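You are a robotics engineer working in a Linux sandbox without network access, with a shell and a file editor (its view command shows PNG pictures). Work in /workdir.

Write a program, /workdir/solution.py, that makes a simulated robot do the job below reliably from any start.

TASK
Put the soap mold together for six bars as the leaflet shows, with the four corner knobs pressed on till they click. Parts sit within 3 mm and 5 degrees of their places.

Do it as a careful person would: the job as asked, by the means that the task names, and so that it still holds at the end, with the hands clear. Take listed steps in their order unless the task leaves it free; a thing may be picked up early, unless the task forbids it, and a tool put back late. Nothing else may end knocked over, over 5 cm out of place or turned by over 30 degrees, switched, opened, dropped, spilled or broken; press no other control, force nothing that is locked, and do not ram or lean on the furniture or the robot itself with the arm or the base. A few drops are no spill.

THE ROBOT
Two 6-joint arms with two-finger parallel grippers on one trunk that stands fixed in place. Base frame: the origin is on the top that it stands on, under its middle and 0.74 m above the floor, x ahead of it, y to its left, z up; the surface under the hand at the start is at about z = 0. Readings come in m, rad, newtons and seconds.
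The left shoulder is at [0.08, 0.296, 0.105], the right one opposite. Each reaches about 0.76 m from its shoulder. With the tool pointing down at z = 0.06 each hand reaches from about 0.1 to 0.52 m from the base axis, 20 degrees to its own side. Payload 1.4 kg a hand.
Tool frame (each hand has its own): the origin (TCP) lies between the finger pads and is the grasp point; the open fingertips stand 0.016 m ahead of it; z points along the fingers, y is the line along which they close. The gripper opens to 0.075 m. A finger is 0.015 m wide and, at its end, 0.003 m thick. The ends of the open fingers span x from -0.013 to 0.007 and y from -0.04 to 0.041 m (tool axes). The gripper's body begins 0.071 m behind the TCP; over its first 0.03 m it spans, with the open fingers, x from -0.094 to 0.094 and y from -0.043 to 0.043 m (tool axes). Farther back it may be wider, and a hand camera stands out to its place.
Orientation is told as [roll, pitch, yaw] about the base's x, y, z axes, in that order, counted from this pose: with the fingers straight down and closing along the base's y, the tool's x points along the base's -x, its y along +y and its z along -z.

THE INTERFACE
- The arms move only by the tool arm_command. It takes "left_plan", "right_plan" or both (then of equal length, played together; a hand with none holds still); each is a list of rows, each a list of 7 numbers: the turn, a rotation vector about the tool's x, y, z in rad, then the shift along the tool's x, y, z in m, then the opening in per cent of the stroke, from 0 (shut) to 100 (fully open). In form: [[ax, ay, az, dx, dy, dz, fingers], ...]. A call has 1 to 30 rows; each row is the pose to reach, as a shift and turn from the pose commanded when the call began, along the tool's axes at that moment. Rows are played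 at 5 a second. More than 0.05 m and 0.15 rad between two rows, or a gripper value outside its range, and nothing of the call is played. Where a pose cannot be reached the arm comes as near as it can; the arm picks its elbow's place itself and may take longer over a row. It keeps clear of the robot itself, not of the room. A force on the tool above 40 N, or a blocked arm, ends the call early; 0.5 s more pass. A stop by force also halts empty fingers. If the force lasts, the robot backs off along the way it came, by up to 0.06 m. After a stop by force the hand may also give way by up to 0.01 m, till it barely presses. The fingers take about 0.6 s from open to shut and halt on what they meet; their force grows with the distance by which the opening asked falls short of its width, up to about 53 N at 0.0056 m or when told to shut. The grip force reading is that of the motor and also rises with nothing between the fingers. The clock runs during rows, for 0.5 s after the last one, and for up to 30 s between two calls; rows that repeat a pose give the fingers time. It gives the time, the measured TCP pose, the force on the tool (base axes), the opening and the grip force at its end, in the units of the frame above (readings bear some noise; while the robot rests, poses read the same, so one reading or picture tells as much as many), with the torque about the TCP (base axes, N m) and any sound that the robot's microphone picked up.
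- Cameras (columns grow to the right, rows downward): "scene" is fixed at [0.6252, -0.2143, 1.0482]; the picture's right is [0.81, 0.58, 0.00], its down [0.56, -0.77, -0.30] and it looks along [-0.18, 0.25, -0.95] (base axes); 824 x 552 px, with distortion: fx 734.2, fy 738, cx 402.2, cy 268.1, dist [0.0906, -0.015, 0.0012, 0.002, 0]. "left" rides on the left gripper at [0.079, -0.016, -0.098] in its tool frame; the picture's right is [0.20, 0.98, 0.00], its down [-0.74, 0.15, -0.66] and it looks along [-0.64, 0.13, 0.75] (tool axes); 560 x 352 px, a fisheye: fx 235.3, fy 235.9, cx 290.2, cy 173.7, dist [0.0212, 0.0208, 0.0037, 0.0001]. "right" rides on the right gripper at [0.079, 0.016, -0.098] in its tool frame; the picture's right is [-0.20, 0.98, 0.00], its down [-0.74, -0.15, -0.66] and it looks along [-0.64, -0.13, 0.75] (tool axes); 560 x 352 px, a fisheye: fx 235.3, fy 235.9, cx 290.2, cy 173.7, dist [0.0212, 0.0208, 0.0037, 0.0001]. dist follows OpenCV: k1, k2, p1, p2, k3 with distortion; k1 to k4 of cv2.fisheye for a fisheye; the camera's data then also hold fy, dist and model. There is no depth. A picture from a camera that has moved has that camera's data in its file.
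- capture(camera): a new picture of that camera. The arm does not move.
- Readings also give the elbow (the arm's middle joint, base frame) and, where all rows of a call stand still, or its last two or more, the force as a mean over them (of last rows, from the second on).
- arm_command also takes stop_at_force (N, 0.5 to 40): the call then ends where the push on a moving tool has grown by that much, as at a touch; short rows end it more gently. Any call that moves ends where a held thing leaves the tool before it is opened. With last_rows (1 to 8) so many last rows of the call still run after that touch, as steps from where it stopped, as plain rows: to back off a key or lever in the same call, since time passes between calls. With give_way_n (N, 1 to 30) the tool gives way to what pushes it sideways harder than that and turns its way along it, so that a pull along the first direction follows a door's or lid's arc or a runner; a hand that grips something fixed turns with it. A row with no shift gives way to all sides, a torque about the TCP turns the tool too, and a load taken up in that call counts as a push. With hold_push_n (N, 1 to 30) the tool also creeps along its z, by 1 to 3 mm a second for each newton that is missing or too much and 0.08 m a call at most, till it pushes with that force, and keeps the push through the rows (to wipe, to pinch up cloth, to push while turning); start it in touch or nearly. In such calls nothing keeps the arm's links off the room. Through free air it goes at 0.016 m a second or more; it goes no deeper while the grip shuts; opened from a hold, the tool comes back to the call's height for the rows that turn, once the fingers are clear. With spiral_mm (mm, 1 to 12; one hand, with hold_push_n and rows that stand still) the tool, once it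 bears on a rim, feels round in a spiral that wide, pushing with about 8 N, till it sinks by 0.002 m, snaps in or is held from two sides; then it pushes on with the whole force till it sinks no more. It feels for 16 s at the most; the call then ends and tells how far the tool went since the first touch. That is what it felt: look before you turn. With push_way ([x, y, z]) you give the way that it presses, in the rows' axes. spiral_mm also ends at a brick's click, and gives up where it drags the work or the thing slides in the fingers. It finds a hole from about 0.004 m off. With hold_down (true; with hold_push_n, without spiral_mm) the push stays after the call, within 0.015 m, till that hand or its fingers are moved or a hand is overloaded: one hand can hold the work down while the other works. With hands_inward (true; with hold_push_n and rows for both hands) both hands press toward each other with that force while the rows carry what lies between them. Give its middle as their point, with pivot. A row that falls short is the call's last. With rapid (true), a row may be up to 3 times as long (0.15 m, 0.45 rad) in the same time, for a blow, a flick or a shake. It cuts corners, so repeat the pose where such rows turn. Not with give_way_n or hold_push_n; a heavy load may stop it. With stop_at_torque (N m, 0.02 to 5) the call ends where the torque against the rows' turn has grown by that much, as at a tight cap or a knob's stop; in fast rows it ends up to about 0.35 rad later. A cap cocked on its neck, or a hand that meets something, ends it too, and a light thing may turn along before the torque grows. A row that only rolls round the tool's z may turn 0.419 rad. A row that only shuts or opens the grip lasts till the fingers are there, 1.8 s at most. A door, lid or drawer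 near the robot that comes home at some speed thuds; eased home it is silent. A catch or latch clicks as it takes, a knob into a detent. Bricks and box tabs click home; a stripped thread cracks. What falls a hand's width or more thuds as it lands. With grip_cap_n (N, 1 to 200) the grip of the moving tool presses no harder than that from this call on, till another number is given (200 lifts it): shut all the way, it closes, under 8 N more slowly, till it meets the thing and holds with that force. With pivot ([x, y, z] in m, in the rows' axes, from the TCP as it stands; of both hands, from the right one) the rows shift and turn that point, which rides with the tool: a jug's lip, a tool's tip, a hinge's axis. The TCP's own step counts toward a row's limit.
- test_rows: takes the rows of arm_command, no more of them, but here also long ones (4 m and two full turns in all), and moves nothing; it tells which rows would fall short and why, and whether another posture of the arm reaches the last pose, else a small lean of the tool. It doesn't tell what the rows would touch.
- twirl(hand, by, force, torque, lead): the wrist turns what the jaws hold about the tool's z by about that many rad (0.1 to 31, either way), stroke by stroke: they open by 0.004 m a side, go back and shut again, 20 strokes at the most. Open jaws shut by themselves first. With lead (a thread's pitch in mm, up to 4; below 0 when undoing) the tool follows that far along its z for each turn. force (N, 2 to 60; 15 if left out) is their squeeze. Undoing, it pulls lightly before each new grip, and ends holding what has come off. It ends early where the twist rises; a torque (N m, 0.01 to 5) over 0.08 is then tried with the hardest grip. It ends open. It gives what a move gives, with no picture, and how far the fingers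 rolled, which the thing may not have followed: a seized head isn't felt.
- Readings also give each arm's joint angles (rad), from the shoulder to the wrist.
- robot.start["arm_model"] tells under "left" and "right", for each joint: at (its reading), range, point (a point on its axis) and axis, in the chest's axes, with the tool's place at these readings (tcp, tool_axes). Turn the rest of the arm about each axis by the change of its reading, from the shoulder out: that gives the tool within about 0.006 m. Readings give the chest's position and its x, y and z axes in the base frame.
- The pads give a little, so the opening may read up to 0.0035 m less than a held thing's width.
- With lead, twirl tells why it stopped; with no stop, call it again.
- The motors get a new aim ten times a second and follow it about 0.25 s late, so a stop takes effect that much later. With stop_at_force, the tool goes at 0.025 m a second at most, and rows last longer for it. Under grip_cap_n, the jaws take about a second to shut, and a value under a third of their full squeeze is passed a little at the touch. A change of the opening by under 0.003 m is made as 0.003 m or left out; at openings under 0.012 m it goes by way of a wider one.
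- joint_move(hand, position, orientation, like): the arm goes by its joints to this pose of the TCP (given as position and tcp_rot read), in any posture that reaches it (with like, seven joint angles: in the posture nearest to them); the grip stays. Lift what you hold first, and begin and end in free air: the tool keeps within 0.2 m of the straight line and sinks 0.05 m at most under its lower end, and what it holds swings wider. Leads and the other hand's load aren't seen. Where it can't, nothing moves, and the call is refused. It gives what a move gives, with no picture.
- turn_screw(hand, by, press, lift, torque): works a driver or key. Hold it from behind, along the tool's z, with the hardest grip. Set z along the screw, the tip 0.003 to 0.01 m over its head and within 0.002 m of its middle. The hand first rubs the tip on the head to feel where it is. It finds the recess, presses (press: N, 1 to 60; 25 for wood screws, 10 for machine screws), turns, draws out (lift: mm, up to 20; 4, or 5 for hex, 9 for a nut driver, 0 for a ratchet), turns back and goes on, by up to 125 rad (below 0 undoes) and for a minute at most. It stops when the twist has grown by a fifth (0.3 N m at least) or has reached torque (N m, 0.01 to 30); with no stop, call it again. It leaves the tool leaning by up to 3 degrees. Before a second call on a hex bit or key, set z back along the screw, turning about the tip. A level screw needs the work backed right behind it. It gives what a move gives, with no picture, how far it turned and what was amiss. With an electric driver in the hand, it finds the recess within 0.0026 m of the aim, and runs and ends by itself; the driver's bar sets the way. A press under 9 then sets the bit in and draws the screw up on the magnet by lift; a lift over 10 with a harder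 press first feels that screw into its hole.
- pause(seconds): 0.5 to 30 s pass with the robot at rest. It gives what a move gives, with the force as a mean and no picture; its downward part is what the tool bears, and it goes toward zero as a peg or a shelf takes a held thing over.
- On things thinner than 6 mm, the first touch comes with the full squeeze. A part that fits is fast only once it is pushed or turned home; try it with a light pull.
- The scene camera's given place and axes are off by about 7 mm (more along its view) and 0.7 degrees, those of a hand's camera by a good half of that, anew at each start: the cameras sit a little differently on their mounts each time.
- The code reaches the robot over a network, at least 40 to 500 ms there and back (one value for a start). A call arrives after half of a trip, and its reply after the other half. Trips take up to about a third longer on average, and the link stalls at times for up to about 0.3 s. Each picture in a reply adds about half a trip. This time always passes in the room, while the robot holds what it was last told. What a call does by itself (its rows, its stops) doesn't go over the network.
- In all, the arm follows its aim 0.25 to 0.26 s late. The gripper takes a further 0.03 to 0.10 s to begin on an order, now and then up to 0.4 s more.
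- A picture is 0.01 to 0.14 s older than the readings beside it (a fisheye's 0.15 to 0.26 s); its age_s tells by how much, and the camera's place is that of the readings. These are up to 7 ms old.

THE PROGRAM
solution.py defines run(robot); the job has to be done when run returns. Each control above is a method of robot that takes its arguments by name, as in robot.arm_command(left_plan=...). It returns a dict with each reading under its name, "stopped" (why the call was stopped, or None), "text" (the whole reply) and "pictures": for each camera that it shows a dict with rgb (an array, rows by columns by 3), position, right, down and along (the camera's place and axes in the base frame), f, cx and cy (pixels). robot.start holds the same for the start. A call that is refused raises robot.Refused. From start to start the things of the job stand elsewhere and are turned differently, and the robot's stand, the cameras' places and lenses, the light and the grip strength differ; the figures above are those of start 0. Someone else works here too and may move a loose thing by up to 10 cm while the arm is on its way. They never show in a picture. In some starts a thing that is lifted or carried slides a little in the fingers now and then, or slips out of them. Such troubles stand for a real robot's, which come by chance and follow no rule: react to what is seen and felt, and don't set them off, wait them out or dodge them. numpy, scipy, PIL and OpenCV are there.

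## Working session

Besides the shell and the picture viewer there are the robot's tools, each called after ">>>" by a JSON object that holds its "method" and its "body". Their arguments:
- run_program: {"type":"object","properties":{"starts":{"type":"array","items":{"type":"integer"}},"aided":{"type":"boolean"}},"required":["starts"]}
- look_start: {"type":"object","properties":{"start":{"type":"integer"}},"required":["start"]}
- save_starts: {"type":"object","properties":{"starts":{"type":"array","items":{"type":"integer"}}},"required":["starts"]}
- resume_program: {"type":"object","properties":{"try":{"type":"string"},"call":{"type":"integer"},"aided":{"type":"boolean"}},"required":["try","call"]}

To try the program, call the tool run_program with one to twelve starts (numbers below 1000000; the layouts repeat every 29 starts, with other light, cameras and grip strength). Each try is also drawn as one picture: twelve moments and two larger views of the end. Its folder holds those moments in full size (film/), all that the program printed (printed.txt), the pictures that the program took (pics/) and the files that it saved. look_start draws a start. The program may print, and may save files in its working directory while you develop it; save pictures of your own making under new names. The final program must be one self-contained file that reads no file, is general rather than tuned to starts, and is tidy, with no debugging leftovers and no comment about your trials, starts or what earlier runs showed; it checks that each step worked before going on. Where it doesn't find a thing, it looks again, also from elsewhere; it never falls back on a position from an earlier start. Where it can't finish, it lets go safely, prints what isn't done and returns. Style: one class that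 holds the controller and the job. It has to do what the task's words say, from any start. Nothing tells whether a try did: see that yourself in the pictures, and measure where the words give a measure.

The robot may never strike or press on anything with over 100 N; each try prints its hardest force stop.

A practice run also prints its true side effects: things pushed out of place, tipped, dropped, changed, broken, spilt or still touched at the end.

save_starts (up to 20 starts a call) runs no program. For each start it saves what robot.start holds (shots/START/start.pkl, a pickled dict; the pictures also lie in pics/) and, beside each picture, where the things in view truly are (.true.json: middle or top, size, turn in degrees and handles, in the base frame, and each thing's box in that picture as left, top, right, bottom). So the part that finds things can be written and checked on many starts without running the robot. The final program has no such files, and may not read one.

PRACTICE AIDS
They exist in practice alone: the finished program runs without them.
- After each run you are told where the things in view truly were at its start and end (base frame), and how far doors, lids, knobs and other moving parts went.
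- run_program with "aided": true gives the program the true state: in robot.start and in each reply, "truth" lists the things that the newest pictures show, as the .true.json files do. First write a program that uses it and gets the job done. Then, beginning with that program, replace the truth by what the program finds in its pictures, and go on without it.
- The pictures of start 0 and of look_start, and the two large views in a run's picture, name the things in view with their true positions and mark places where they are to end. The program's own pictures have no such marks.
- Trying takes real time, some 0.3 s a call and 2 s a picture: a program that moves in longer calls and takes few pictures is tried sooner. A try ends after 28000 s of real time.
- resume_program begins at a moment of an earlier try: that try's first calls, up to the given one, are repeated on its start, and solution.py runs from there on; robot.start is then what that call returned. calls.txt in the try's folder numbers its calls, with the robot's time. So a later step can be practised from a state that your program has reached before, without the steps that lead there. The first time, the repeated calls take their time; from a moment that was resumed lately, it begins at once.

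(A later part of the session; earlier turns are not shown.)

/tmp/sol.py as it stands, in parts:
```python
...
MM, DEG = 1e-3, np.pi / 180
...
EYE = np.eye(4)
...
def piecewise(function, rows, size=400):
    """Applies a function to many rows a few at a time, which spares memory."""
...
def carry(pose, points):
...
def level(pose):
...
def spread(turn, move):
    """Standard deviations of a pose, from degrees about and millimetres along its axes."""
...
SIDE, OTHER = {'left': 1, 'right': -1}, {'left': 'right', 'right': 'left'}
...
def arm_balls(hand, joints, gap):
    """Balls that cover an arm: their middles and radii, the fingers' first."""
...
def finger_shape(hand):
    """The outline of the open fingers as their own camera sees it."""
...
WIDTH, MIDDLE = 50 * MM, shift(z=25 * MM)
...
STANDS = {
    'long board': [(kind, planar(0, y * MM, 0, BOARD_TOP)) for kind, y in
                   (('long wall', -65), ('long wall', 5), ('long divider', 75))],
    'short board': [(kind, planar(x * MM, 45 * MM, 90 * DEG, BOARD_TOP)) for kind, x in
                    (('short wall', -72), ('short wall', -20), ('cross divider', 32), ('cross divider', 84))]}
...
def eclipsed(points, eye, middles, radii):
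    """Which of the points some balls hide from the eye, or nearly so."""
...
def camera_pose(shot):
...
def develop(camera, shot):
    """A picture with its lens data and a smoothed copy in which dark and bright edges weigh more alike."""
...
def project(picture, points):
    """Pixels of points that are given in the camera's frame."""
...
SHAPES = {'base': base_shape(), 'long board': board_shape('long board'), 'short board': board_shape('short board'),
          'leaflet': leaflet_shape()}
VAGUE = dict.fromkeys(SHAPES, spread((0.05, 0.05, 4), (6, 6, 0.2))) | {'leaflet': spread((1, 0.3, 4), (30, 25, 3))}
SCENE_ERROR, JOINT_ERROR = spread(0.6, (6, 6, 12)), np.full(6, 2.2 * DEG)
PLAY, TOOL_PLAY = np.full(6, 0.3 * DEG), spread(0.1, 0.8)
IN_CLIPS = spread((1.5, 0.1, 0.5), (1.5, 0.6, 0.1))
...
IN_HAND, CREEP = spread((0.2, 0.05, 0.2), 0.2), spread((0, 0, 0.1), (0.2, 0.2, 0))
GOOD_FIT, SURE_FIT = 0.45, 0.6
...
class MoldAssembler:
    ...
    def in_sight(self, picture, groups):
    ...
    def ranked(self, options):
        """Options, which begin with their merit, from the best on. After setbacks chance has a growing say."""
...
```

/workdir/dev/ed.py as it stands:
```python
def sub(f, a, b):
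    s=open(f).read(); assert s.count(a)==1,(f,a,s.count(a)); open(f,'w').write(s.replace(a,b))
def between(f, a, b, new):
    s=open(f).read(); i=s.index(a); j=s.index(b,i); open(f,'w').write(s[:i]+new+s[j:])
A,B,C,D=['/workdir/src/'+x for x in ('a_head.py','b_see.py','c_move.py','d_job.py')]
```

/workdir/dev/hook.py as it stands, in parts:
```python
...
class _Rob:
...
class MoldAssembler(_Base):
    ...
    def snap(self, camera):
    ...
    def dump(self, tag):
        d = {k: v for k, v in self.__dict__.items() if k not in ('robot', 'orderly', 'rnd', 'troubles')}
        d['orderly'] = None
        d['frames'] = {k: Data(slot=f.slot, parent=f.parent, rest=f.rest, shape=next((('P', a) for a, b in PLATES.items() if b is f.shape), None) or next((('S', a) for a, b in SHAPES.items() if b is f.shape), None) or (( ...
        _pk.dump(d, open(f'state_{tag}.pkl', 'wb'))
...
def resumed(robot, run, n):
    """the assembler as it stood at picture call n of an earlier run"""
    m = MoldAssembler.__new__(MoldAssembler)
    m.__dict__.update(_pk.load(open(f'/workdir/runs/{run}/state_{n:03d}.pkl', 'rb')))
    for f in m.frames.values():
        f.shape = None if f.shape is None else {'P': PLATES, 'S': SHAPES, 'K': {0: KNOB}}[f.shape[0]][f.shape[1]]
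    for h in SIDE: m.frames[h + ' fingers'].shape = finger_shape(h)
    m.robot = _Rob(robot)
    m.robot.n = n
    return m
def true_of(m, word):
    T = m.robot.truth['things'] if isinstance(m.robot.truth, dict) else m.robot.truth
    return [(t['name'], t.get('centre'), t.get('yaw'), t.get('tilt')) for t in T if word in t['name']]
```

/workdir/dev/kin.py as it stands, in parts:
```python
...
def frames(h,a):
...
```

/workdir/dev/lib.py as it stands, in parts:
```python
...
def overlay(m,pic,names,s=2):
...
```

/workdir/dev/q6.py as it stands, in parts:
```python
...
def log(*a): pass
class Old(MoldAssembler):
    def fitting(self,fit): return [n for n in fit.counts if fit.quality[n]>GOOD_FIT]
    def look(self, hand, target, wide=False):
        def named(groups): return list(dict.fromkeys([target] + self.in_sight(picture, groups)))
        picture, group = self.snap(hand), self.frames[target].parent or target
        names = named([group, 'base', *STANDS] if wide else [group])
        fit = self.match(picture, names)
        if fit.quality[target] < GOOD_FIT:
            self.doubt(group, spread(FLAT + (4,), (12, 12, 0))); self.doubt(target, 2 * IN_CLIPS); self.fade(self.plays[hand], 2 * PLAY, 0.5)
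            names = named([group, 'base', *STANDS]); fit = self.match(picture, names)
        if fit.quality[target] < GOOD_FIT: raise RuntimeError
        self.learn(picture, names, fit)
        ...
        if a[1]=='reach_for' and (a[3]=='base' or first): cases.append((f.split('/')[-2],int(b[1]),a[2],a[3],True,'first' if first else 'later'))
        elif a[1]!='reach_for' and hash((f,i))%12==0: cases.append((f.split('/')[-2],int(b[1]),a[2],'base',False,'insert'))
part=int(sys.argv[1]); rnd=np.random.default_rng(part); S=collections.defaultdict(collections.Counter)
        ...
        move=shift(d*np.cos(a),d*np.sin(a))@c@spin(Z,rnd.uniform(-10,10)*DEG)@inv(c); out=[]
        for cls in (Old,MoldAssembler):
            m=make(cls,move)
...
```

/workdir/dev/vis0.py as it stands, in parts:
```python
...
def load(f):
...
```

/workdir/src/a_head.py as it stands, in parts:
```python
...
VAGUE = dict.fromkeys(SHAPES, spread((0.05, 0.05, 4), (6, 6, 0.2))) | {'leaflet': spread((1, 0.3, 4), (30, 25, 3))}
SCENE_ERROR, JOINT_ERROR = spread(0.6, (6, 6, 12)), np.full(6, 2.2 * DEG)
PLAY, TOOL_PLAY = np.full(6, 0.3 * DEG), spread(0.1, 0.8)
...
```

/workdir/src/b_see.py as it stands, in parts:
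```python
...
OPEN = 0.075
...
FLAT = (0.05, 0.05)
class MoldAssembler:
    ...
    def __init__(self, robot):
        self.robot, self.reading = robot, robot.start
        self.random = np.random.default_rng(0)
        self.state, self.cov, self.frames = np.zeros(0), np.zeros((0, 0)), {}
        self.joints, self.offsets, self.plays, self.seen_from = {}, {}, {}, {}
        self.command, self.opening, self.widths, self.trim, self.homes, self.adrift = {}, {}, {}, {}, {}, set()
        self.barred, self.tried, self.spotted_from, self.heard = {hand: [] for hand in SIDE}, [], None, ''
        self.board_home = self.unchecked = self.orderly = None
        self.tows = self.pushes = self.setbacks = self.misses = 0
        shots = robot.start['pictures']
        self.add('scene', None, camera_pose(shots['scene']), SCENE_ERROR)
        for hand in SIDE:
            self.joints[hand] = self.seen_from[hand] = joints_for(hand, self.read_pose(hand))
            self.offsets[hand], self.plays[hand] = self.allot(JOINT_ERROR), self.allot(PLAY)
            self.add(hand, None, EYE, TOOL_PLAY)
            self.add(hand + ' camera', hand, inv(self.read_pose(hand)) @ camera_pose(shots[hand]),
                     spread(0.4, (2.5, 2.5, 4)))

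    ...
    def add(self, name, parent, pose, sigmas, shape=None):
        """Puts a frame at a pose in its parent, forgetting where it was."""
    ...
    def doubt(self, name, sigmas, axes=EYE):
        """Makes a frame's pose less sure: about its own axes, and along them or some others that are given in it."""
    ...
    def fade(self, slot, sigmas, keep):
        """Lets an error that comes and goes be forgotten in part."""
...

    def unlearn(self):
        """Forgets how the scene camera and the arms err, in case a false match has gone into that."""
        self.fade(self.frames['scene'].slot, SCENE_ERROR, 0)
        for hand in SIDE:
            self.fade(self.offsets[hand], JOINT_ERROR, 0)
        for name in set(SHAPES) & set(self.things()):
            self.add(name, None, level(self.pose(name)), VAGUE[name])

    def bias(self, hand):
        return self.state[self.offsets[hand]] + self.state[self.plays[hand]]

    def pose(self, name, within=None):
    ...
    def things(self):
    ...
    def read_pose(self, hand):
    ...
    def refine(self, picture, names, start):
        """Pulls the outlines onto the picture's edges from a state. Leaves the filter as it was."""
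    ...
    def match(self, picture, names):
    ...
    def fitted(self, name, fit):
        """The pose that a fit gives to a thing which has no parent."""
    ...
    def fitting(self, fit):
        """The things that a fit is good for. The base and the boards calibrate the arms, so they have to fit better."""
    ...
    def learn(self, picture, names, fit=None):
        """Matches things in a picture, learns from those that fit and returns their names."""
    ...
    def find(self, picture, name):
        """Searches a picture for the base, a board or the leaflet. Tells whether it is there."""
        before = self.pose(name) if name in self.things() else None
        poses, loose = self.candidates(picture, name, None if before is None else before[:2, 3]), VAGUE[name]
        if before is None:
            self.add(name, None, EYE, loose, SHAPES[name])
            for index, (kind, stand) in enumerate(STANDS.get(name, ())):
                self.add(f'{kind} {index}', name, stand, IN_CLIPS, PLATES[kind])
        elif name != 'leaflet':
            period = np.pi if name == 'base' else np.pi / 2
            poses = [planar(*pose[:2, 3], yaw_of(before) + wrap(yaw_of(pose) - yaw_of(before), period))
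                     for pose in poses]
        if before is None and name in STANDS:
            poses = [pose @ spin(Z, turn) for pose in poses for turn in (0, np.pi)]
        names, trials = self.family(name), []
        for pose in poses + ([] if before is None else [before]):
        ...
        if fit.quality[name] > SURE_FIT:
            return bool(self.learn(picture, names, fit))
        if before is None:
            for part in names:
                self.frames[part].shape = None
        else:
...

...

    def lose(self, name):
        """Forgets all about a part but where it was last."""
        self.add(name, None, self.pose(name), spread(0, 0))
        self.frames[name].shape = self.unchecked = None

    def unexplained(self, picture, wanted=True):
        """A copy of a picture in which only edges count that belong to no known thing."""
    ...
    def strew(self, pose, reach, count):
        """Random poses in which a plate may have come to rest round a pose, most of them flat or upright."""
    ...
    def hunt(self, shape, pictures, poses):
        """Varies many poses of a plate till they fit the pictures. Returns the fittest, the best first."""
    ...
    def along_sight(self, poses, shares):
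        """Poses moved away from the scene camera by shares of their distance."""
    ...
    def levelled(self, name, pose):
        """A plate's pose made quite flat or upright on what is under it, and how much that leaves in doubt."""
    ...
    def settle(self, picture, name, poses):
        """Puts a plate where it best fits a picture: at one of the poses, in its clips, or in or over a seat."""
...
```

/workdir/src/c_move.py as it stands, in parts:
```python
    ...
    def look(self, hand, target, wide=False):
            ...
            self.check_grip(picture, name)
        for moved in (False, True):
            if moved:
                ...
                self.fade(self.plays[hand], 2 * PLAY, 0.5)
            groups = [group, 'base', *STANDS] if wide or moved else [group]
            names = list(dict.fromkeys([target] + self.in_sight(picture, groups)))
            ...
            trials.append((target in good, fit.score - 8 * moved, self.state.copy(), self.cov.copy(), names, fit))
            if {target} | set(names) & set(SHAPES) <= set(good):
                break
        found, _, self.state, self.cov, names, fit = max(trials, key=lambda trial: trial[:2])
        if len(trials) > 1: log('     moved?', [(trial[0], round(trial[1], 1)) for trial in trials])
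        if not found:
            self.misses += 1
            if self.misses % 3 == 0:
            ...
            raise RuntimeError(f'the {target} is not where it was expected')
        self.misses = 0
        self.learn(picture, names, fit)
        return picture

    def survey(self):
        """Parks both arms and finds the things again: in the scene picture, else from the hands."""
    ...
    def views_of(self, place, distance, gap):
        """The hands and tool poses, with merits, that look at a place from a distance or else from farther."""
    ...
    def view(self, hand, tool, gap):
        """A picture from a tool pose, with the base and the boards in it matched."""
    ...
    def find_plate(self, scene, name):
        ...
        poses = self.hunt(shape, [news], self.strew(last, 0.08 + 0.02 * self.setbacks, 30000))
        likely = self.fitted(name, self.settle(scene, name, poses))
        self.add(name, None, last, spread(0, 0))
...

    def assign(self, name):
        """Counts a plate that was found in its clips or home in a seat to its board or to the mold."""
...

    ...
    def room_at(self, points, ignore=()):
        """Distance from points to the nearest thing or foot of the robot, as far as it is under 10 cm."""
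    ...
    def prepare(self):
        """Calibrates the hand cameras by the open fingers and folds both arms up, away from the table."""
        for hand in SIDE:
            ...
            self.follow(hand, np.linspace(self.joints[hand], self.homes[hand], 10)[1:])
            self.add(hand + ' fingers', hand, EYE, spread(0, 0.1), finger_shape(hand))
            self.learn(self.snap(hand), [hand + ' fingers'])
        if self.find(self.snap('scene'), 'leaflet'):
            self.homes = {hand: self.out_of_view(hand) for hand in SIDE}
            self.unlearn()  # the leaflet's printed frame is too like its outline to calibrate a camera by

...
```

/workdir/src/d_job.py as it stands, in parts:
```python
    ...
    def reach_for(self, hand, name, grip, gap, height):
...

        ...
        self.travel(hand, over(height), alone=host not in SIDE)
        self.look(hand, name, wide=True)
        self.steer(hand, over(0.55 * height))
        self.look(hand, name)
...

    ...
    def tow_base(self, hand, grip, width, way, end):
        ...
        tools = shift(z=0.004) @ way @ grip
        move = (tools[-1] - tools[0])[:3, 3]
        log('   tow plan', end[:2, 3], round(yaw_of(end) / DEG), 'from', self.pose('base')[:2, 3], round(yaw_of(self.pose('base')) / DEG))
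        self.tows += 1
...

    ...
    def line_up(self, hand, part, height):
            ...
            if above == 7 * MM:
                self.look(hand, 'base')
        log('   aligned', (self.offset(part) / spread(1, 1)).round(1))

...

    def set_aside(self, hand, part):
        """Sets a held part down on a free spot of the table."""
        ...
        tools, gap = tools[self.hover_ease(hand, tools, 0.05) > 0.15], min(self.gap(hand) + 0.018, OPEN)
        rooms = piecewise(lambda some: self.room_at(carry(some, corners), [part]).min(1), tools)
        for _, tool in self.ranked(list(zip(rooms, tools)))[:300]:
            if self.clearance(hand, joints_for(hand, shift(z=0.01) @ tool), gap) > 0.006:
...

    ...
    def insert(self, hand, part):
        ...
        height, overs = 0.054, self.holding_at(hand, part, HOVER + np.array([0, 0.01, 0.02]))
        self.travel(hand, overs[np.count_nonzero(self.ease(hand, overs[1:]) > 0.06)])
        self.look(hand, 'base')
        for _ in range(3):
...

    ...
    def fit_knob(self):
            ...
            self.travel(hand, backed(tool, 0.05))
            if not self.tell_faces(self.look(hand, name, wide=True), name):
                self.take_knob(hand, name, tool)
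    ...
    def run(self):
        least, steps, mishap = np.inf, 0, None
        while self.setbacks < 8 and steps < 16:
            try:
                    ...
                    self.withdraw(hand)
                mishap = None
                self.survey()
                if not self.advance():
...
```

```bash
cd /workdir/dev; cp -r ../src /tmp/src_044pre; python3 - <<'EOF'
from ed import *
sub(C, '''    def look(self, hand, target, wide=False):
        """Takes a picture with a hand's camera and matches what the hand holds, a thing and its neighbours."""''',
'''    def look(self, hand, target, first=False):
        """Matches what a hand holds and a thing in that hand's picture. A first look expects that it has been moved."""''')
sub(C, "if wide or moved else", "if first or moved else")
sub(C, "            if {target} | set(names) & set(SHAPES) <= set(good):", "            if not first and {target} | set(names) & set(SHAPES) <= set(good):")
sub(C, "        if len(trials) > 1: log('     moved?'", "        if len(trials) > 1 and (not first or trials[1][:2] > trials[0][:2]): log('     moved?'")
sub(D, "self.look(hand, name, wide=True)\n        self.steer", "self.look(hand, name, first=True)\n        self.steer")
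sub(D, "self.look(hand, name, wide=True), name)", "self.look(hand, name, first=True), name)")
sub(D, "> 0.06)])\n        self.look(hand, 'base')", "> 0.06)])\n        self.look(hand, 'base', first=True)")
sub(D, "0.035))\n        self.look(hand, 'base')", "0.035))\n        self.look(hand, 'base', first=True)")
sub(D, "tools[0])\n        self.look(hand, 'long board')", "tools[0])\n        self.look(hand, 'long board', first=True)")
EOF
grep -n "wide" ../src/*.py | grep -v "wide, tight\|wide + MM"
sed -e "s/'base',False,'insert'/'base',True,'insert'/" -e "s/for cls in (Old,MoldAssembler)/for cls in (MoldAssembler,)/" -e "s/out\[1\]/out[0]/" -e "s/hash((f,i))%12/(i*7+len(f))%12/" q6.py > q7.py
export OMP_NUM_THREADS=1 OPENBLAS_NUM_THREADS=1; (timeout 560 python3 q7.py 0 > /tmp/q7_0.txt 2>&1 &  timeout 560 python3 q7.py 1 > /tmp/q7_1.txt 2>&1; wait); grep -v "moved?" /tmp/q7_[01].txt
```

```text
../src/d_job.py:400:        """Lets a held part down towards its seat, swaying it ever wider where it hangs. Tells whether it got low."""
/tmp/q7_0.txt:037_start458 10 left base first 19 ['false'] 12.7 3.1
/tmp/q7_0.txt:041_start477 11 right base first 18 ['false'] 9.1 1.6
/tmp/q7_0.txt:041_start480 10 left base first 39 ['false'] 6.2 0.4
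/tmp/q7_0.txt:041_start481 11 right base first 20 ['false'] 6.7 1.8
/tmp/q7_0.txt:('first base', 'MoldAssembler') {'mishap': 32, 'ok': 4, 'false': 4}
/tmp/q7_0.txt:('first other', 'MoldAssembler') {'ok': 28}
/tmp/q7_0.txt:('insert base', 'MoldAssembler') {'mishap': 26, 'ok': 6}
/tmp/q7_0.txt:('later base', 'MoldAssembler') {'mishap': 5, 'ok': 1}
/tmp/q7_1.txt:037_start443 85 left base insert 56 ['skewed'] 0.0 9.9
/tmp/q7_1.txt:037_start445 12 right base first 16 ['false'] 5.2 1.1
/tmp/q7_1.txt:037_start450 214 left base insert 23 ['false'] 5.6 4.7
/tmp/q7_1.txt:041_start475 228 left base insert 61 ['skewed'] 0.1 12.6
/tmp/q7_1.txt:041_start478 332 right base insert 36 ['false'] 7.4 2.0
/tmp/q7_1.txt:041_start487 142 right base insert 95 ['false'] 112.1 0.7
/tmp/q7_1.txt:('first base', 'MoldAssembler') {'mishap': 24, 'ok': 9, 'false': 1}
/tmp/q7_1.txt:('first other', 'MoldAssembler') {'ok': 26}
/tmp/q7_1.txt:('insert base', 'MoldAssembler') {'ok': 10, 'mishap': 19, 'skewed': 2, 'false': 3}
/tmp/q7_1.txt:('later base', 'MoldAssembler') {'mishap': 9, 'ok': 3}
```

```bash
cd /workdir/dev; python3 - <<'EOF'
s=open('q7.py').read()
s=s.replace("        if out[0] in('false','skewed'): print(","""        if out[0] in('false','skewed'):
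            cv2.imwrite(f'/tmp/q7_{run}_{n}.jpg',overlay(m,pic,m.in_sight(pic,['base',*STANDS])))
            f=m.refine(pic,m.in_sight(pic,['base',*STANDS]),m.state); print({k:(round(f.quality[k],2),f.counts[k]) for k in f.counts})
            f=clean.refine(pic,clean.in_sight(pic,['base',*STANDS]),clean.state); print('   clean',{k:(round(f.quality[k],2),f.counts[k]) for k in f.counts})
        if out[0] in('false','skewed'): print(""")
open('q7.py','w').write(s)
EOF
export OMP_NUM_THREADS=1 OPENBLAS_NUM_THREADS=1; (timeout 560 python3 q7.py 0 > /tmp/q7_0.txt 2>&1 &  timeout 560 python3 q7.py 1 > /tmp/q7_1.txt 2>&1; wait); grep -h -v "moved?" /tmp/q7_[01].txt | sed 's/np.float64//g'; cat tile.py
```

```text
{'base': ((0.65), 496), 'long board': ((0.73), 183), 'long wall 0': ((0.74), 42), 'long wall 1': ((0.81), 43), 'long divider 2': ((0.66), 83)}
   clean {'base': ((0.81), 507), 'long board': ((0.77), 185), 'long wall 0': ((0.74), 43), 'long wall 1': ((0.82), 43), 'long divider 2': ((0.75), 63)}
037_start458 10 left base first 19 ['false'] 12.7 3.1
{'base': ((0.6), 448), 'long board': ((0.78), 179), 'long wall 0': ((0.83), 75), 'long wall 1': ((0.89), 68), 'long divider 2': ((0.79), 76), 'short board': ((0.86), 66), 'cross divider 3': ((0.85), 99)}
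   clean {'base': ((0.81), 439), 'long board': ((0.81), 179), 'long wall 0': ((0.83), 75), 'long wall 1': ((0.89), 68), 'long divider 2': ((0.83), 67), 'short board': ((0.85), 66), 'cross divider 3': ((0.84), 102)}
041_start477 11 right base first 18 ['false'] 9.1 1.6
{'base': ((0.68), 463), 'long board': ((0.82), 181), 'long wall 0': ((0.85), 89), 'long wall 1': ((0.84), 58), 'long divider 2': ((0.77), 89)}
   clean {'base': ((0.81), 476), 'long board': ((0.82), 189), 'long wall 0': ((0.85), 89), 'long wall 1': ((0.83), 62), 'long divider 2': ((0.77), 89)}
041_start480 10 left base first 39 ['false'] 6.2 0.4
{'base': ((0.58), 492), 'long board': ((0.75), 48), 'long divider 2': ((0.83), 73), 'short board': ((0.81), 45), 'cross divider 3': ((0.77), 63)}
   clean {'base': ((0.83), 484), 'long board': ((0.75), 50), 'long divider 2': ((0.84), 75), 'short board': ((0.83), 45), 'cross divider 3': ((0.81), 63)}
041_start481 11 right base first 20 ['false'] 6.7 1.8
('first base', 'MoldAssembler') {'mishap': 32, 'ok': 4, 'false': 4}
('first other', 'MoldAssembler') {'ok': 28}
('insert base', 'MoldAssembler') {'mishap': 26, 'ok': 6}
('later base', 'MoldAssembler') {'mishap': 5, 'ok': 1}
{'base': ((0.85), 397)}
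   clean {'base': ((0.85), 397)}
037_start443 85 left base insert 56 ['skewed'] 0.0 9.9
{'base': ((0.68), 509), 'long board': ((0.71), 160), 'long wall 0': ((0.74), 87), 'long wall 1': ((0.79), 85), 'long divider 2': ((0.83), 114)}
   clean {'base': ((0.68), 511), 'long board': ((0.74), 162), 'long wall 0': ((0.74), 86), 'long wall 1': ((0.79), 85), 'long divider 2': ((0.83), 114)}
037_start445 12 right base first 16 ['false'] 5.2 1.1
{'base': ((0.68), 168), 'long wall 0': ((0.36), 107), 'long wall 1': ((0.85), 87), 'short wall 0': ((0.93), 32), 'short wall 1': ((0.8), 54), 'long board': ((0.99), 58)}
   clean {'base': ((0.81), 196), 'long wall 0': ((0.87), 103), 'long wall 1': ((0.81), 91), 'short wall 0': ((0.94), 33), 'short wall 1': ((0.83), 56), 'long board': ((0.99), 58)}
037_start450 214 left base insert 23 ['false'] 5.6 4.7
{'base': ((0.74), 195), 'long wall 0': ((0.84), 93), 'long wall 1': ((0.8), 79), 'short wall 0': ((0.74), 65), 'short wall 1': ((0.93), 36), 'long board': ((0.2), 29)}
   clean {'base': ((0.74), 195), 'long wall 0': ((0.85), 93), 'long wall 1': ((0.79), 77), 'short wall 0': ((0.75), 65), 'short wall 1': ((0.96), 36)}
041_start475 228 left base insert 61 ['skewed'] 0.1 12.6
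{'base': ((0.63), 360), 'long wall 0': ((0.67), 51), 'long wall 1': ((0.69), 149), 'long divider 2': ((0.7), 113), 'short wall 1': ((0.7), 44), 'cross divider 2': ((0.39), 84), 'cross divider 3': ((0.56), 85), 'long board': ((0.79), 60), 'short board': ((0.77), 367)}
   clean {'base': ((0.73), 411), 'long wall 0': ((0.81), 50), 'long wall 1': ((0.79), 154), 'long divider 2': ((0.84), 115), 'short wall 1': ((0.84), 44), 'cross divider 2': ((0.92), 81), 'cross divider 3': ((0.93), 82), 'long board': ((0.81), 60), 'short board': ((0.78), 367)}
041_start478 332 right base insert 36 ['false'] 7.4 2.0
{'base': ((0.63), 119), 'long wall 1': ((0.84), 146), 'long board': ((0.79), 155), 'short board': ((0.81), 273), 'short wall 1': ((0.84), 54), 'cross divider 2': ((0.88), 69), 'cross divider 3': ((0.78), 65)}
   clean {'base': ((0.8), 381), 'long wall 0': ((0.85), 147), 'long wall 1': ((0.92), 112), 'long board': ((0.79), 155), 'short board': ((0.81), 274), 'short wall 1': ((0.83), 54), 'cross divider 2': ((0.87), 69), 'cross divider 3': ((0.78), 65)}
041_start487 142 right base insert 95 ['false'] 112.1 0.7
('first base', 'MoldAssembler') {'mishap': 24, 'ok': 9, 'false': 1}
('first other', 'MoldAssembler') {'ok': 26}
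('insert base', 'MoldAssembler') {'ok': 10, 'mishap': 19, 'skewed': 2, 'false': 3}
('later base', 'MoldAssembler') {'mishap': 9, 'ok': 3}
import cv2,glob,numpy as np,sys
def tile(files,cols,size):
    ims=[]
    for x in files:
        im=cv2.resize(cv2.imread(x),size,interpolation=cv2.INTER_AREA);cv2.putText(im,x.split('/')[-1][:-4],(4,16),0,.55,(0,0,255),2);ims.append(im)
    while len(ims)%cols: ims.append(0*ims[0])
    return np.vstack([np.hstack(ims[i:i+cols]) for i in range(0,len(ims),cols)])
if __name__=='__main__':
    run,cam,a,b,cols,out=sys.argv[1:7]
    f=[x for x in sorted(glob.glob(f'/workdir/runs/{run}/pics/*_{cam}.png')) if int(a)<=int(x.split('/')[-1][:3])<=int(b)]
    w=1800//int(cols);cv2.imwrite(out,tile(f,int(cols),(w,w*352//560)));print(len(f))
```

```bash
cd /workdir/dev; python3 - <<'EOF'
from ed import *
between(C, "        for moved in (False, True):", "            self.misses += 1", '''        for moved in (0, 12, 40) if group in SHAPES else (0, 12):  # millimetres
            if moved:
                self.doubt(group, spread(FLAT + (4,), (moved, moved, 0)))
                self.doubt(target, 2 * IN_CLIPS)
                self.fade(self.plays[hand], 2 * PLAY, 0.5)
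            groups = [group, 'base', *STANDS] if first or moved else [group]
            names = list(dict.fromkeys([target] + self.in_sight(picture, groups)))
            for name in names:
                self.doubt(name, CREEP)
            fit = self.match(picture, names)
            good = self.fitting(fit)
            trials.append((target in good, fit.score - 0.6 * moved, moved, self.state.copy(), self.cov.copy(), fit))
            if not first and {target} | set(names) & set(SHAPES) <= set(good):
                break
        found, _, moved, self.state, self.cov, fit = max(trials, key=lambda trial: trial[:2])
        if moved or not first and len(trials) > 1: log('     moved?', [(trial[0], round(trial[1], 1)) for trial in trials])
        if not found or moved > 12:
''')
sub(C, "        self.learn(picture, names, fit)\n        return picture\n\n    def survey", "        self.learn(picture, list(fit.counts), fit)\n        return picture\n\n    def survey")
EOF
export OMP_NUM_THREADS=1 OPENBLAS_NUM_THREADS=1; (timeout 570 python3 q7.py 0 > /tmp/q7_0.txt 2>&1 &  timeout 570 python3 q7.py 1 > /tmp/q7_1.txt 2>&1; wait); grep -h -v "moved?" /tmp/q7_[01].txt | sed 's/np.float64//g'
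```

```text
{'base': ((0.6), 448), 'long board': ((0.78), 179), 'long wall 0': ((0.83), 75), 'long wall 1': ((0.89), 68), 'long divider 2': ((0.79), 76), 'short board': ((0.86), 66), 'cross divider 3': ((0.85), 99)}
   clean {'base': ((0.81), 439), 'long board': ((0.81), 179), 'long wall 0': ((0.83), 75), 'long wall 1': ((0.89), 68), 'long divider 2': ((0.83), 67), 'short board': ((0.85), 66), 'cross divider 3': ((0.84), 102)}
041_start477 11 right base first 18 ['false'] 9.1 1.6
{'base': ((0.68), 463), 'long board': ((0.82), 181), 'long wall 0': ((0.85), 89), 'long wall 1': ((0.84), 58), 'long divider 2': ((0.77), 89)}
   clean {'base': ((0.81), 476), 'long board': ((0.82), 189), 'long wall 0': ((0.85), 89), 'long wall 1': ((0.83), 62), 'long divider 2': ((0.77), 89)}
041_start480 10 left base first 39 ['false'] 6.2 0.4
{'base': ((0.58), 492), 'long board': ((0.75), 48), 'long divider 2': ((0.83), 73), 'short board': ((0.81), 45), 'cross divider 3': ((0.77), 63)}
   clean {'base': ((0.83), 484), 'long board': ((0.75), 50), 'long divider 2': ((0.84), 75), 'short board': ((0.83), 45), 'cross divider 3': ((0.81), 63)}
041_start481 11 right base first 20 ['false'] 6.7 1.8
('first base', 'MoldAssembler') {'mishap': 33, 'ok': 4, 'false': 3}
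('first other', 'MoldAssembler') {'ok': 28}
('insert base', 'MoldAssembler') {'mishap': 27, 'ok': 5}
('later base', 'MoldAssembler') {'mishap': 5, 'ok': 1}
{'base': ((0.85), 397)}
   clean {'base': ((0.85), 397)}
037_start443 85 left base insert 56 ['skewed'] 0.0 9.9
{'base': ((0.68), 509), 'long board': ((0.71), 160), 'long wall 0': ((0.74), 87), 'long wall 1': ((0.79), 85), 'long divider 2': ((0.83), 114)}
   clean {'base': ((0.68), 511), 'long board': ((0.74), 162), 'long wall 0': ((0.74), 86), 'long wall 1': ((0.79), 85), 'long divider 2': ((0.83), 114)}
037_start445 12 right base first 16 ['false'] 5.2 1.1
{'base': ((0.68), 168), 'long wall 0': ((0.36), 107), 'long wall 1': ((0.85), 87), 'short wall 0': ((0.93), 32), 'short wall 1': ((0.8), 54), 'long board': ((0.99), 58)}
   clean {'base': ((0.81), 196), 'long wall 0': ((0.87), 103), 'long wall 1': ((0.81), 91), 'short wall 0': ((0.94), 33), 'short wall 1': ((0.83), 56), 'long board': ((0.99), 58)}
037_start450 214 left base insert 23 ['false'] 5.6 4.7
{'base': ((0.74), 195), 'long wall 0': ((0.84), 93), 'long wall 1': ((0.8), 79), 'short wall 0': ((0.74), 65), 'short wall 1': ((0.93), 36), 'long board': ((0.2), 29)}
   clean {'base': ((0.74), 195), 'long wall 0': ((0.85), 93), 'long wall 1': ((0.79), 77), 'short wall 0': ((0.75), 65), 'short wall 1': ((0.96), 36)}
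041_start475 228 left base insert 61 ['skewed'] 0.1 12.6
{'base': ((0.63), 360), 'long wall 0': ((0.67), 51), 'long wall 1': ((0.69), 149), 'long divider 2': ((0.7), 113), 'short wall 1': ((0.7), 44), 'cross divider 2': ((0.39), 84), 'cross divider 3': ((0.56), 85), 'long board': ((0.79), 60), 'short board': ((0.77), 367)}
   clean {'base': ((0.73), 411), 'long wall 0': ((0.81), 50), 'long wall 1': ((0.79), 154), 'long divider 2': ((0.84), 115), 'short wall 1': ((0.84), 44), 'cross divider 2': ((0.92), 81), 'cross divider 3': ((0.93), 82), 'long board': ((0.81), 60), 'short board': ((0.78), 367)}
041_start478 332 right base insert 36 ['false'] 7.4 2.0
{'base': ((0.63), 119), 'long wall 1': ((0.84), 146), 'long board': ((0.79), 155), 'short board': ((0.81), 273), 'short wall 1': ((0.84), 54), 'cross divider 2': ((0.88), 69), 'cross divider 3': ((0.78), 65)}
   clean {'base': ((0.8), 381), 'long wall 0': ((0.85), 147), 'long wall 1': ((0.92), 112), 'long board': ((0.79), 155), 'short board': ((0.81), 274), 'short wall 1': ((0.83), 54), 'cross divider 2': ((0.87), 69), 'cross divider 3': ((0.78), 65)}
041_start487 142 right base insert 95 ['false'] 112.1 0.7
('first base', 'MoldAssembler') {'mishap': 24, 'ok': 9, 'false': 1}
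('first other', 'MoldAssembler') {'ok': 26}
('insert base', 'MoldAssembler') {'ok': 10, 'mishap': 19, 'skewed': 2, 'false': 3}
('later base', 'MoldAssembler') {'mishap': 9, 'ok': 3}
```

```bash
cd /workdir/dev; python3 - <<'EOF'
from ed import *
between(C, "        for moved in (0, 12, 40)", "            self.misses += 1", '''        for moved in (False, True):
            if moved:
                self.doubt(group, spread(FLAT + (4,), (12, 12, 0)))
                self.doubt(target, 2 * IN_CLIPS)
                self.fade(self.plays[hand], 2 * PLAY, 0.5)
            groups = [group, 'base', *STANDS] if first or moved else [group]
            names = list(dict.fromkeys([target] + self.in_sight(picture, groups)))
            for name in names:
                self.doubt(name, CREEP)
            fit = self.match(picture, names)
            good = self.fitting(fit)
            trials.append((target in good, fit.score - 8 * moved, self.state.copy(), self.cov.copy(), fit))
            if not first and {target} | set(names) & set(SHAPES) <= set(good):
                break
        found, _, self.state, self.cov, fit = max(trials, key=lambda trial: trial[:2])
        if len(trials) > 1 and (not first or fit is trials[1][-1]): log('     moved?', [(trial[0], round(trial[1], 1)) for trial in trials])
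        if not found:
''')
# a plate that is set aside stays in view
sub(D, '''        rooms = piecewise(lambda some: self.room_at(carry(some, corners), [part]).min(1), tools)
        for _, tool in self.ranked(list(zip(rooms, tools)))[:300]:''',
'''        merits = piecewise(lambda some: self.aside_merit(carry(some, corners), part).min(1), tools)
        for _, tool in self.ranked(list(zip(merits, tools)))[:300]:''')
sub(D, '''    def set_aside(self, hand, part):''', '''    def aside_merit(self, points, part):
        """How well some points suit a part that is set aside: with room round them, mid-table and in plain view."""
        scene = self.pose('scene')
        pixels = project(self.orderly, carry(inv(scene), points))
        seen = ((pixels > 30) & (pixels < self.orderly.size - 30)).all(-1)
        for hand in SIDE:
            shadow = eclipsed(points.reshape(-1, 3), scene[:3, 3], *arm_balls(hand, self.homes[hand], OPEN))
            seen &= ~shadow.reshape(seen.shape)
        off_centre = norm(points[..., :2] - [0.35, 0], axis=-1)
        return np.minimum(self.room_at(points, [part]), 0.06) + 0.03 * seen - 0.05 * off_centre

    def set_aside(self, hand, part):''')
between(C, "        likely = self.fitted(name, self.settle(scene, name, poses))", "    def assign(", '''        likely, poses = self.fitted(name, self.settle(scene, name, poses)), np.repeat(poses, 30, 0)
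        poses = self.along_sight(poses, self.random.normal(0, 0.025, len(poses)))
        self.lose(name, last)
        for guess in (likely, self.levelled(name, last)[0]):
            for _, hand, tool in self.ranked(self.views_of((guess @ MIDDLE)[:3, 3], 0.12, OPEN))[:1]:
                pictures = [news, self.unexplained(picture := self.view(hand, tool, OPEN))]
                found = self.hunt(shape, pictures, np.r_[poses, self.strew(guess, 0.04, 15000)])
                fit = self.settle(picture, name, [last, *found])
                log('   found', name, round(fit.quality[name], 2), fit.counts[name], (guess @ MIDDLE)[:3, 3], (self.pose(name) @ MIDDLE)[:3, 3], round(np.arccos(self.pose(name)[2, 2].clip(-1, 1)) / DEG))
                if fit.quality[name] > SURE_FIT and fit.counts[name] > 30:
                    self.learn(picture, [name], fit)
                    self.doubt(name, spread(1.5, 1.5))
                    return self.assign(name)
                self.lose(name, last)
        raise RuntimeError(f'the {name} cannot be found')

''')
sub(B, '''    def lose(self, name):
        """Forgets all about a part but where it was last."""
        self.add(name, None, self.pose(name), spread(0, 0))''', '''    def lose(self, name, last=None):
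        """Forgets all about a part but where it was last."""
        self.add(name, None, self.pose(name) if last is None else last, spread(0, 0))''')
sub(D, "while self.setbacks < 8 and steps < 16:", "while self.setbacks < 10 and steps < 18:")
EOF
grep -n "unchecked" ../src/*.py; sed -n '/def find_plate/,/def assign/p' ../src/c_move.py; ls ex*.py; cat exr.py
```

```text
../src/b_see.py:20:        self.board_home = self.unchecked = self.orderly = None
../src/b_see.py:444:        self.frames[name].shape = self.unchecked = None
../src/d_job.py:415:        self.unchecked = hand, part, self.pose(hand, part), gap
../src/d_job.py:422:        hand, part, grip, gap = self.unchecked
../src/d_job.py:426:        self.unchecked = None
../src/d_job.py:704:        if self.unchecked:
    def find_plate(self, scene, name):
        """Searches for a lost plate where the scene has changed, or else all round, then looks at it from close by."""
        shape, last = PLATES[name[:-2]], self.pose(name)
        news = self.unexplained(scene, self.setbacks in (2, 4, 6) or changed(scene, self.orderly))
        poses = self.hunt(shape, [news], self.strew(last, 0.08 + 0.02 * self.setbacks, 30000))
        likely, poses = self.fitted(name, self.settle(scene, name, poses)), np.repeat(poses, 30, 0)
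        poses = self.along_sight(poses, self.random.normal(0, 0.025, len(poses)))
        self.lose(name, last)
        for guess in (likely, self.levelled(name, last)[0]):
            for _, hand, tool in self.ranked(self.views_of((guess @ MIDDLE)[:3, 3], 0.12, OPEN))[:1]:
                pictures = [news, self.unexplained(picture := self.view(hand, tool, OPEN))]
                found = self.hunt(shape, pictures, np.r_[poses, self.strew(guess, 0.04, 15000)])
                fit = self.settle(picture, name, [last, *found])
                log('   found', name, round(fit.quality[name], 2), fit.counts[name], (guess @ MIDDLE)[:3, 3], (self.pose(name) @ MIDDLE)[:3, 3], round(np.arccos(self.pose(name)[2, 2].clip(-1, 1)) / DEG))
                if fit.quality[name] > SURE_FIT and fit.counts[name] > 30:
                    self.learn(picture, [name], fit)
                    self.doubt(name, spread(1.5, 1.5))
                    return self.assign(name)
                self.lose(name, last)
        raise RuntimeError(f'the {name} cannot be found')

    def assign(self, name):
ex1.py
ex10.py
ex11.py
ex12.py
ex13.py
ex2.py
ex3.py
ex4.py
ex5.py
ex6.py
ex7.py
ex8.py
ex9.py
exk.py
exlib.py
exr.py
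def run(robot):
    m = resumed(robot, '037_start439', 227)
    m.misses = 1
    m.orderly = m.snap('scene')
    try:
        m.run()
    except BaseException:
        log(_tb.format_exc())
        print(_tb.format_exc().split('\n')[-2])
    log('clock', m.reading['clock'], 'cpu', _time.process_time())
```

```bash
cd /workdir/dev; python3 - <<'EOF'
from ed import *
between(B, "    def unlearn(self):", "    def bias(", '''    def calibrate_afresh(self):
        """Forgets how the cameras and the arms err, but for what the pictures of the open fingers tell of it."""
        self.fade(self.frames['scene'].slot, SCENE_ERROR, 0)
        for name in set(SHAPES) & set(self.things()):
            self.add(name, None, level(self.pose(name)), VAGUE[name])
        for hand in SIDE:
            self.fade(self.offsets[hand], JOINT_ERROR, 0)
            self.fade(self.frames[hand + ' camera'].slot, MOUNT_ERROR, 0)
            self.add(hand + ' fingers', hand, EYE, spread(0, 0.1), finger_shape(hand))
            self.learn(self.open_fingers[hand], [hand + ' fingers'])

''')
sub(B, '''            self.add(hand + ' camera', hand, inv(self.read_pose(hand)) @ camera_pose(shots[hand]),
                     spread(0.4, (2.5, 2.5, 4)))''', '''            self.add(hand + ' camera', hand, inv(self.read_pose(hand)) @ camera_pose(shots[hand]), MOUNT_ERROR)''')
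sub(B, "self.joints, self.offsets, self.plays, self.seen_from = {}, {}, {}, {}", "self.joints, self.offsets, self.plays, self.seen_from, self.open_fingers = {}, {}, {}, {}, {}")
sub(B, "self.setbacks = self.misses = 0", "self.setbacks = 0")
sub(A, "SCENE_ERROR, JOINT_ERROR = spread(0.6, (6, 6, 12)), np.full(6, 2.2 * DEG)", "SCENE_ERROR, MOUNT_ERROR, JOINT_ERROR = spread(0.6, (6, 6, 12)), spread(0.4, (2.5, 2.5, 4)), np.full(6, 2.2 * DEG)")
sub(C, '''            self.misses += 1
            if self.misses % 3 == 0:
                self.unlearn()
''', '')
sub(C, "        self.misses = 0\n", "")
sub(C, '''            self.add(hand + ' fingers', hand, EYE, spread(0, 0.1), finger_shape(hand))
            self.learn(self.snap(hand), [hand + ' fingers'])
''', '''            self.open_fingers[hand] = self.snap(hand)
''')
sub(C, "            self.unlearn()  # the leaflet's", "        self.calibrate_afresh()  # the leaflet's")
sub(C, '"""Calibrates the hand cameras by the open fingers and folds both arms up, away from the table."""', '"""Folds both arms up, away from the table, and calibrates the hand cameras by the open fingers."""')
sub(C, "self.setbacks in (2, 4, 6)", "self.setbacks in (2, 4, 6, 8)")
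sub(D, '''                mishap = None
                self.survey()''', '''                if mishap and self.setbacks % 3 == 0:  # a false match may have spoilt the calibration
                    self.calibrate_afresh()
                mishap = None
                self.survey()''')
H='/workdir/dev/hook.py'
sub(H, "('robot', 'orderly', 'rnd', 'troubles')", "('robot', 'orderly', 'rnd', 'troubles', 'open_fingers')")
sub(H, "    m.robot = _Rob(robot)\n    m.robot.n = n\n", """    m.robot = _Rob(robot)
    m.robot.n = n
    import glob
    m.open_fingers = {}
    for f in sorted(glob.glob(f'/workdir/runs/{run}/pic_00?.pkl'))[::-1]:
        cam, lens, names = _pk.load(open(f, 'rb'))
        if names[0].endswith('fingers'):
            m.open_fingers[cam.split()[0]] = p = develop(cam, lens)
            p.n, p.dumped = 0, 1
""")
EOF
grep -n "unlearn\|misses" ../src/*.py; cd ..; dev/build.sh; awk 'length>120' src/*.py | grep -v "log(" ; sed -n '/def prepare/,/def out_of_view/p' src/c_move.py
```

```text
2375 solution.py
    def prepare(self):
        """Folds both arms up, away from the table, and calibrates the hand cameras by the open fingers."""
        for hand in SIDE:
            self.opening[hand], self.trim[hand] = 100, np.zeros(6)
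            self.homes[hand] = np.r_[self.joints[hand][0], FOLDED]
            self.synchronise(hand)
            self.follow(hand, np.linspace(self.joints[hand], self.homes[hand], 10)[1:])
            self.open_fingers[hand] = self.snap(hand)
        if self.find(self.snap('scene'), 'leaflet'):
            self.homes = {hand: self.out_of_view(hand) for hand in SIDE}
        self.calibrate_afresh()  # the leaflet's printed frame is too like its outline to calibrate a camera by

    def out_of_view(self, hand):
```

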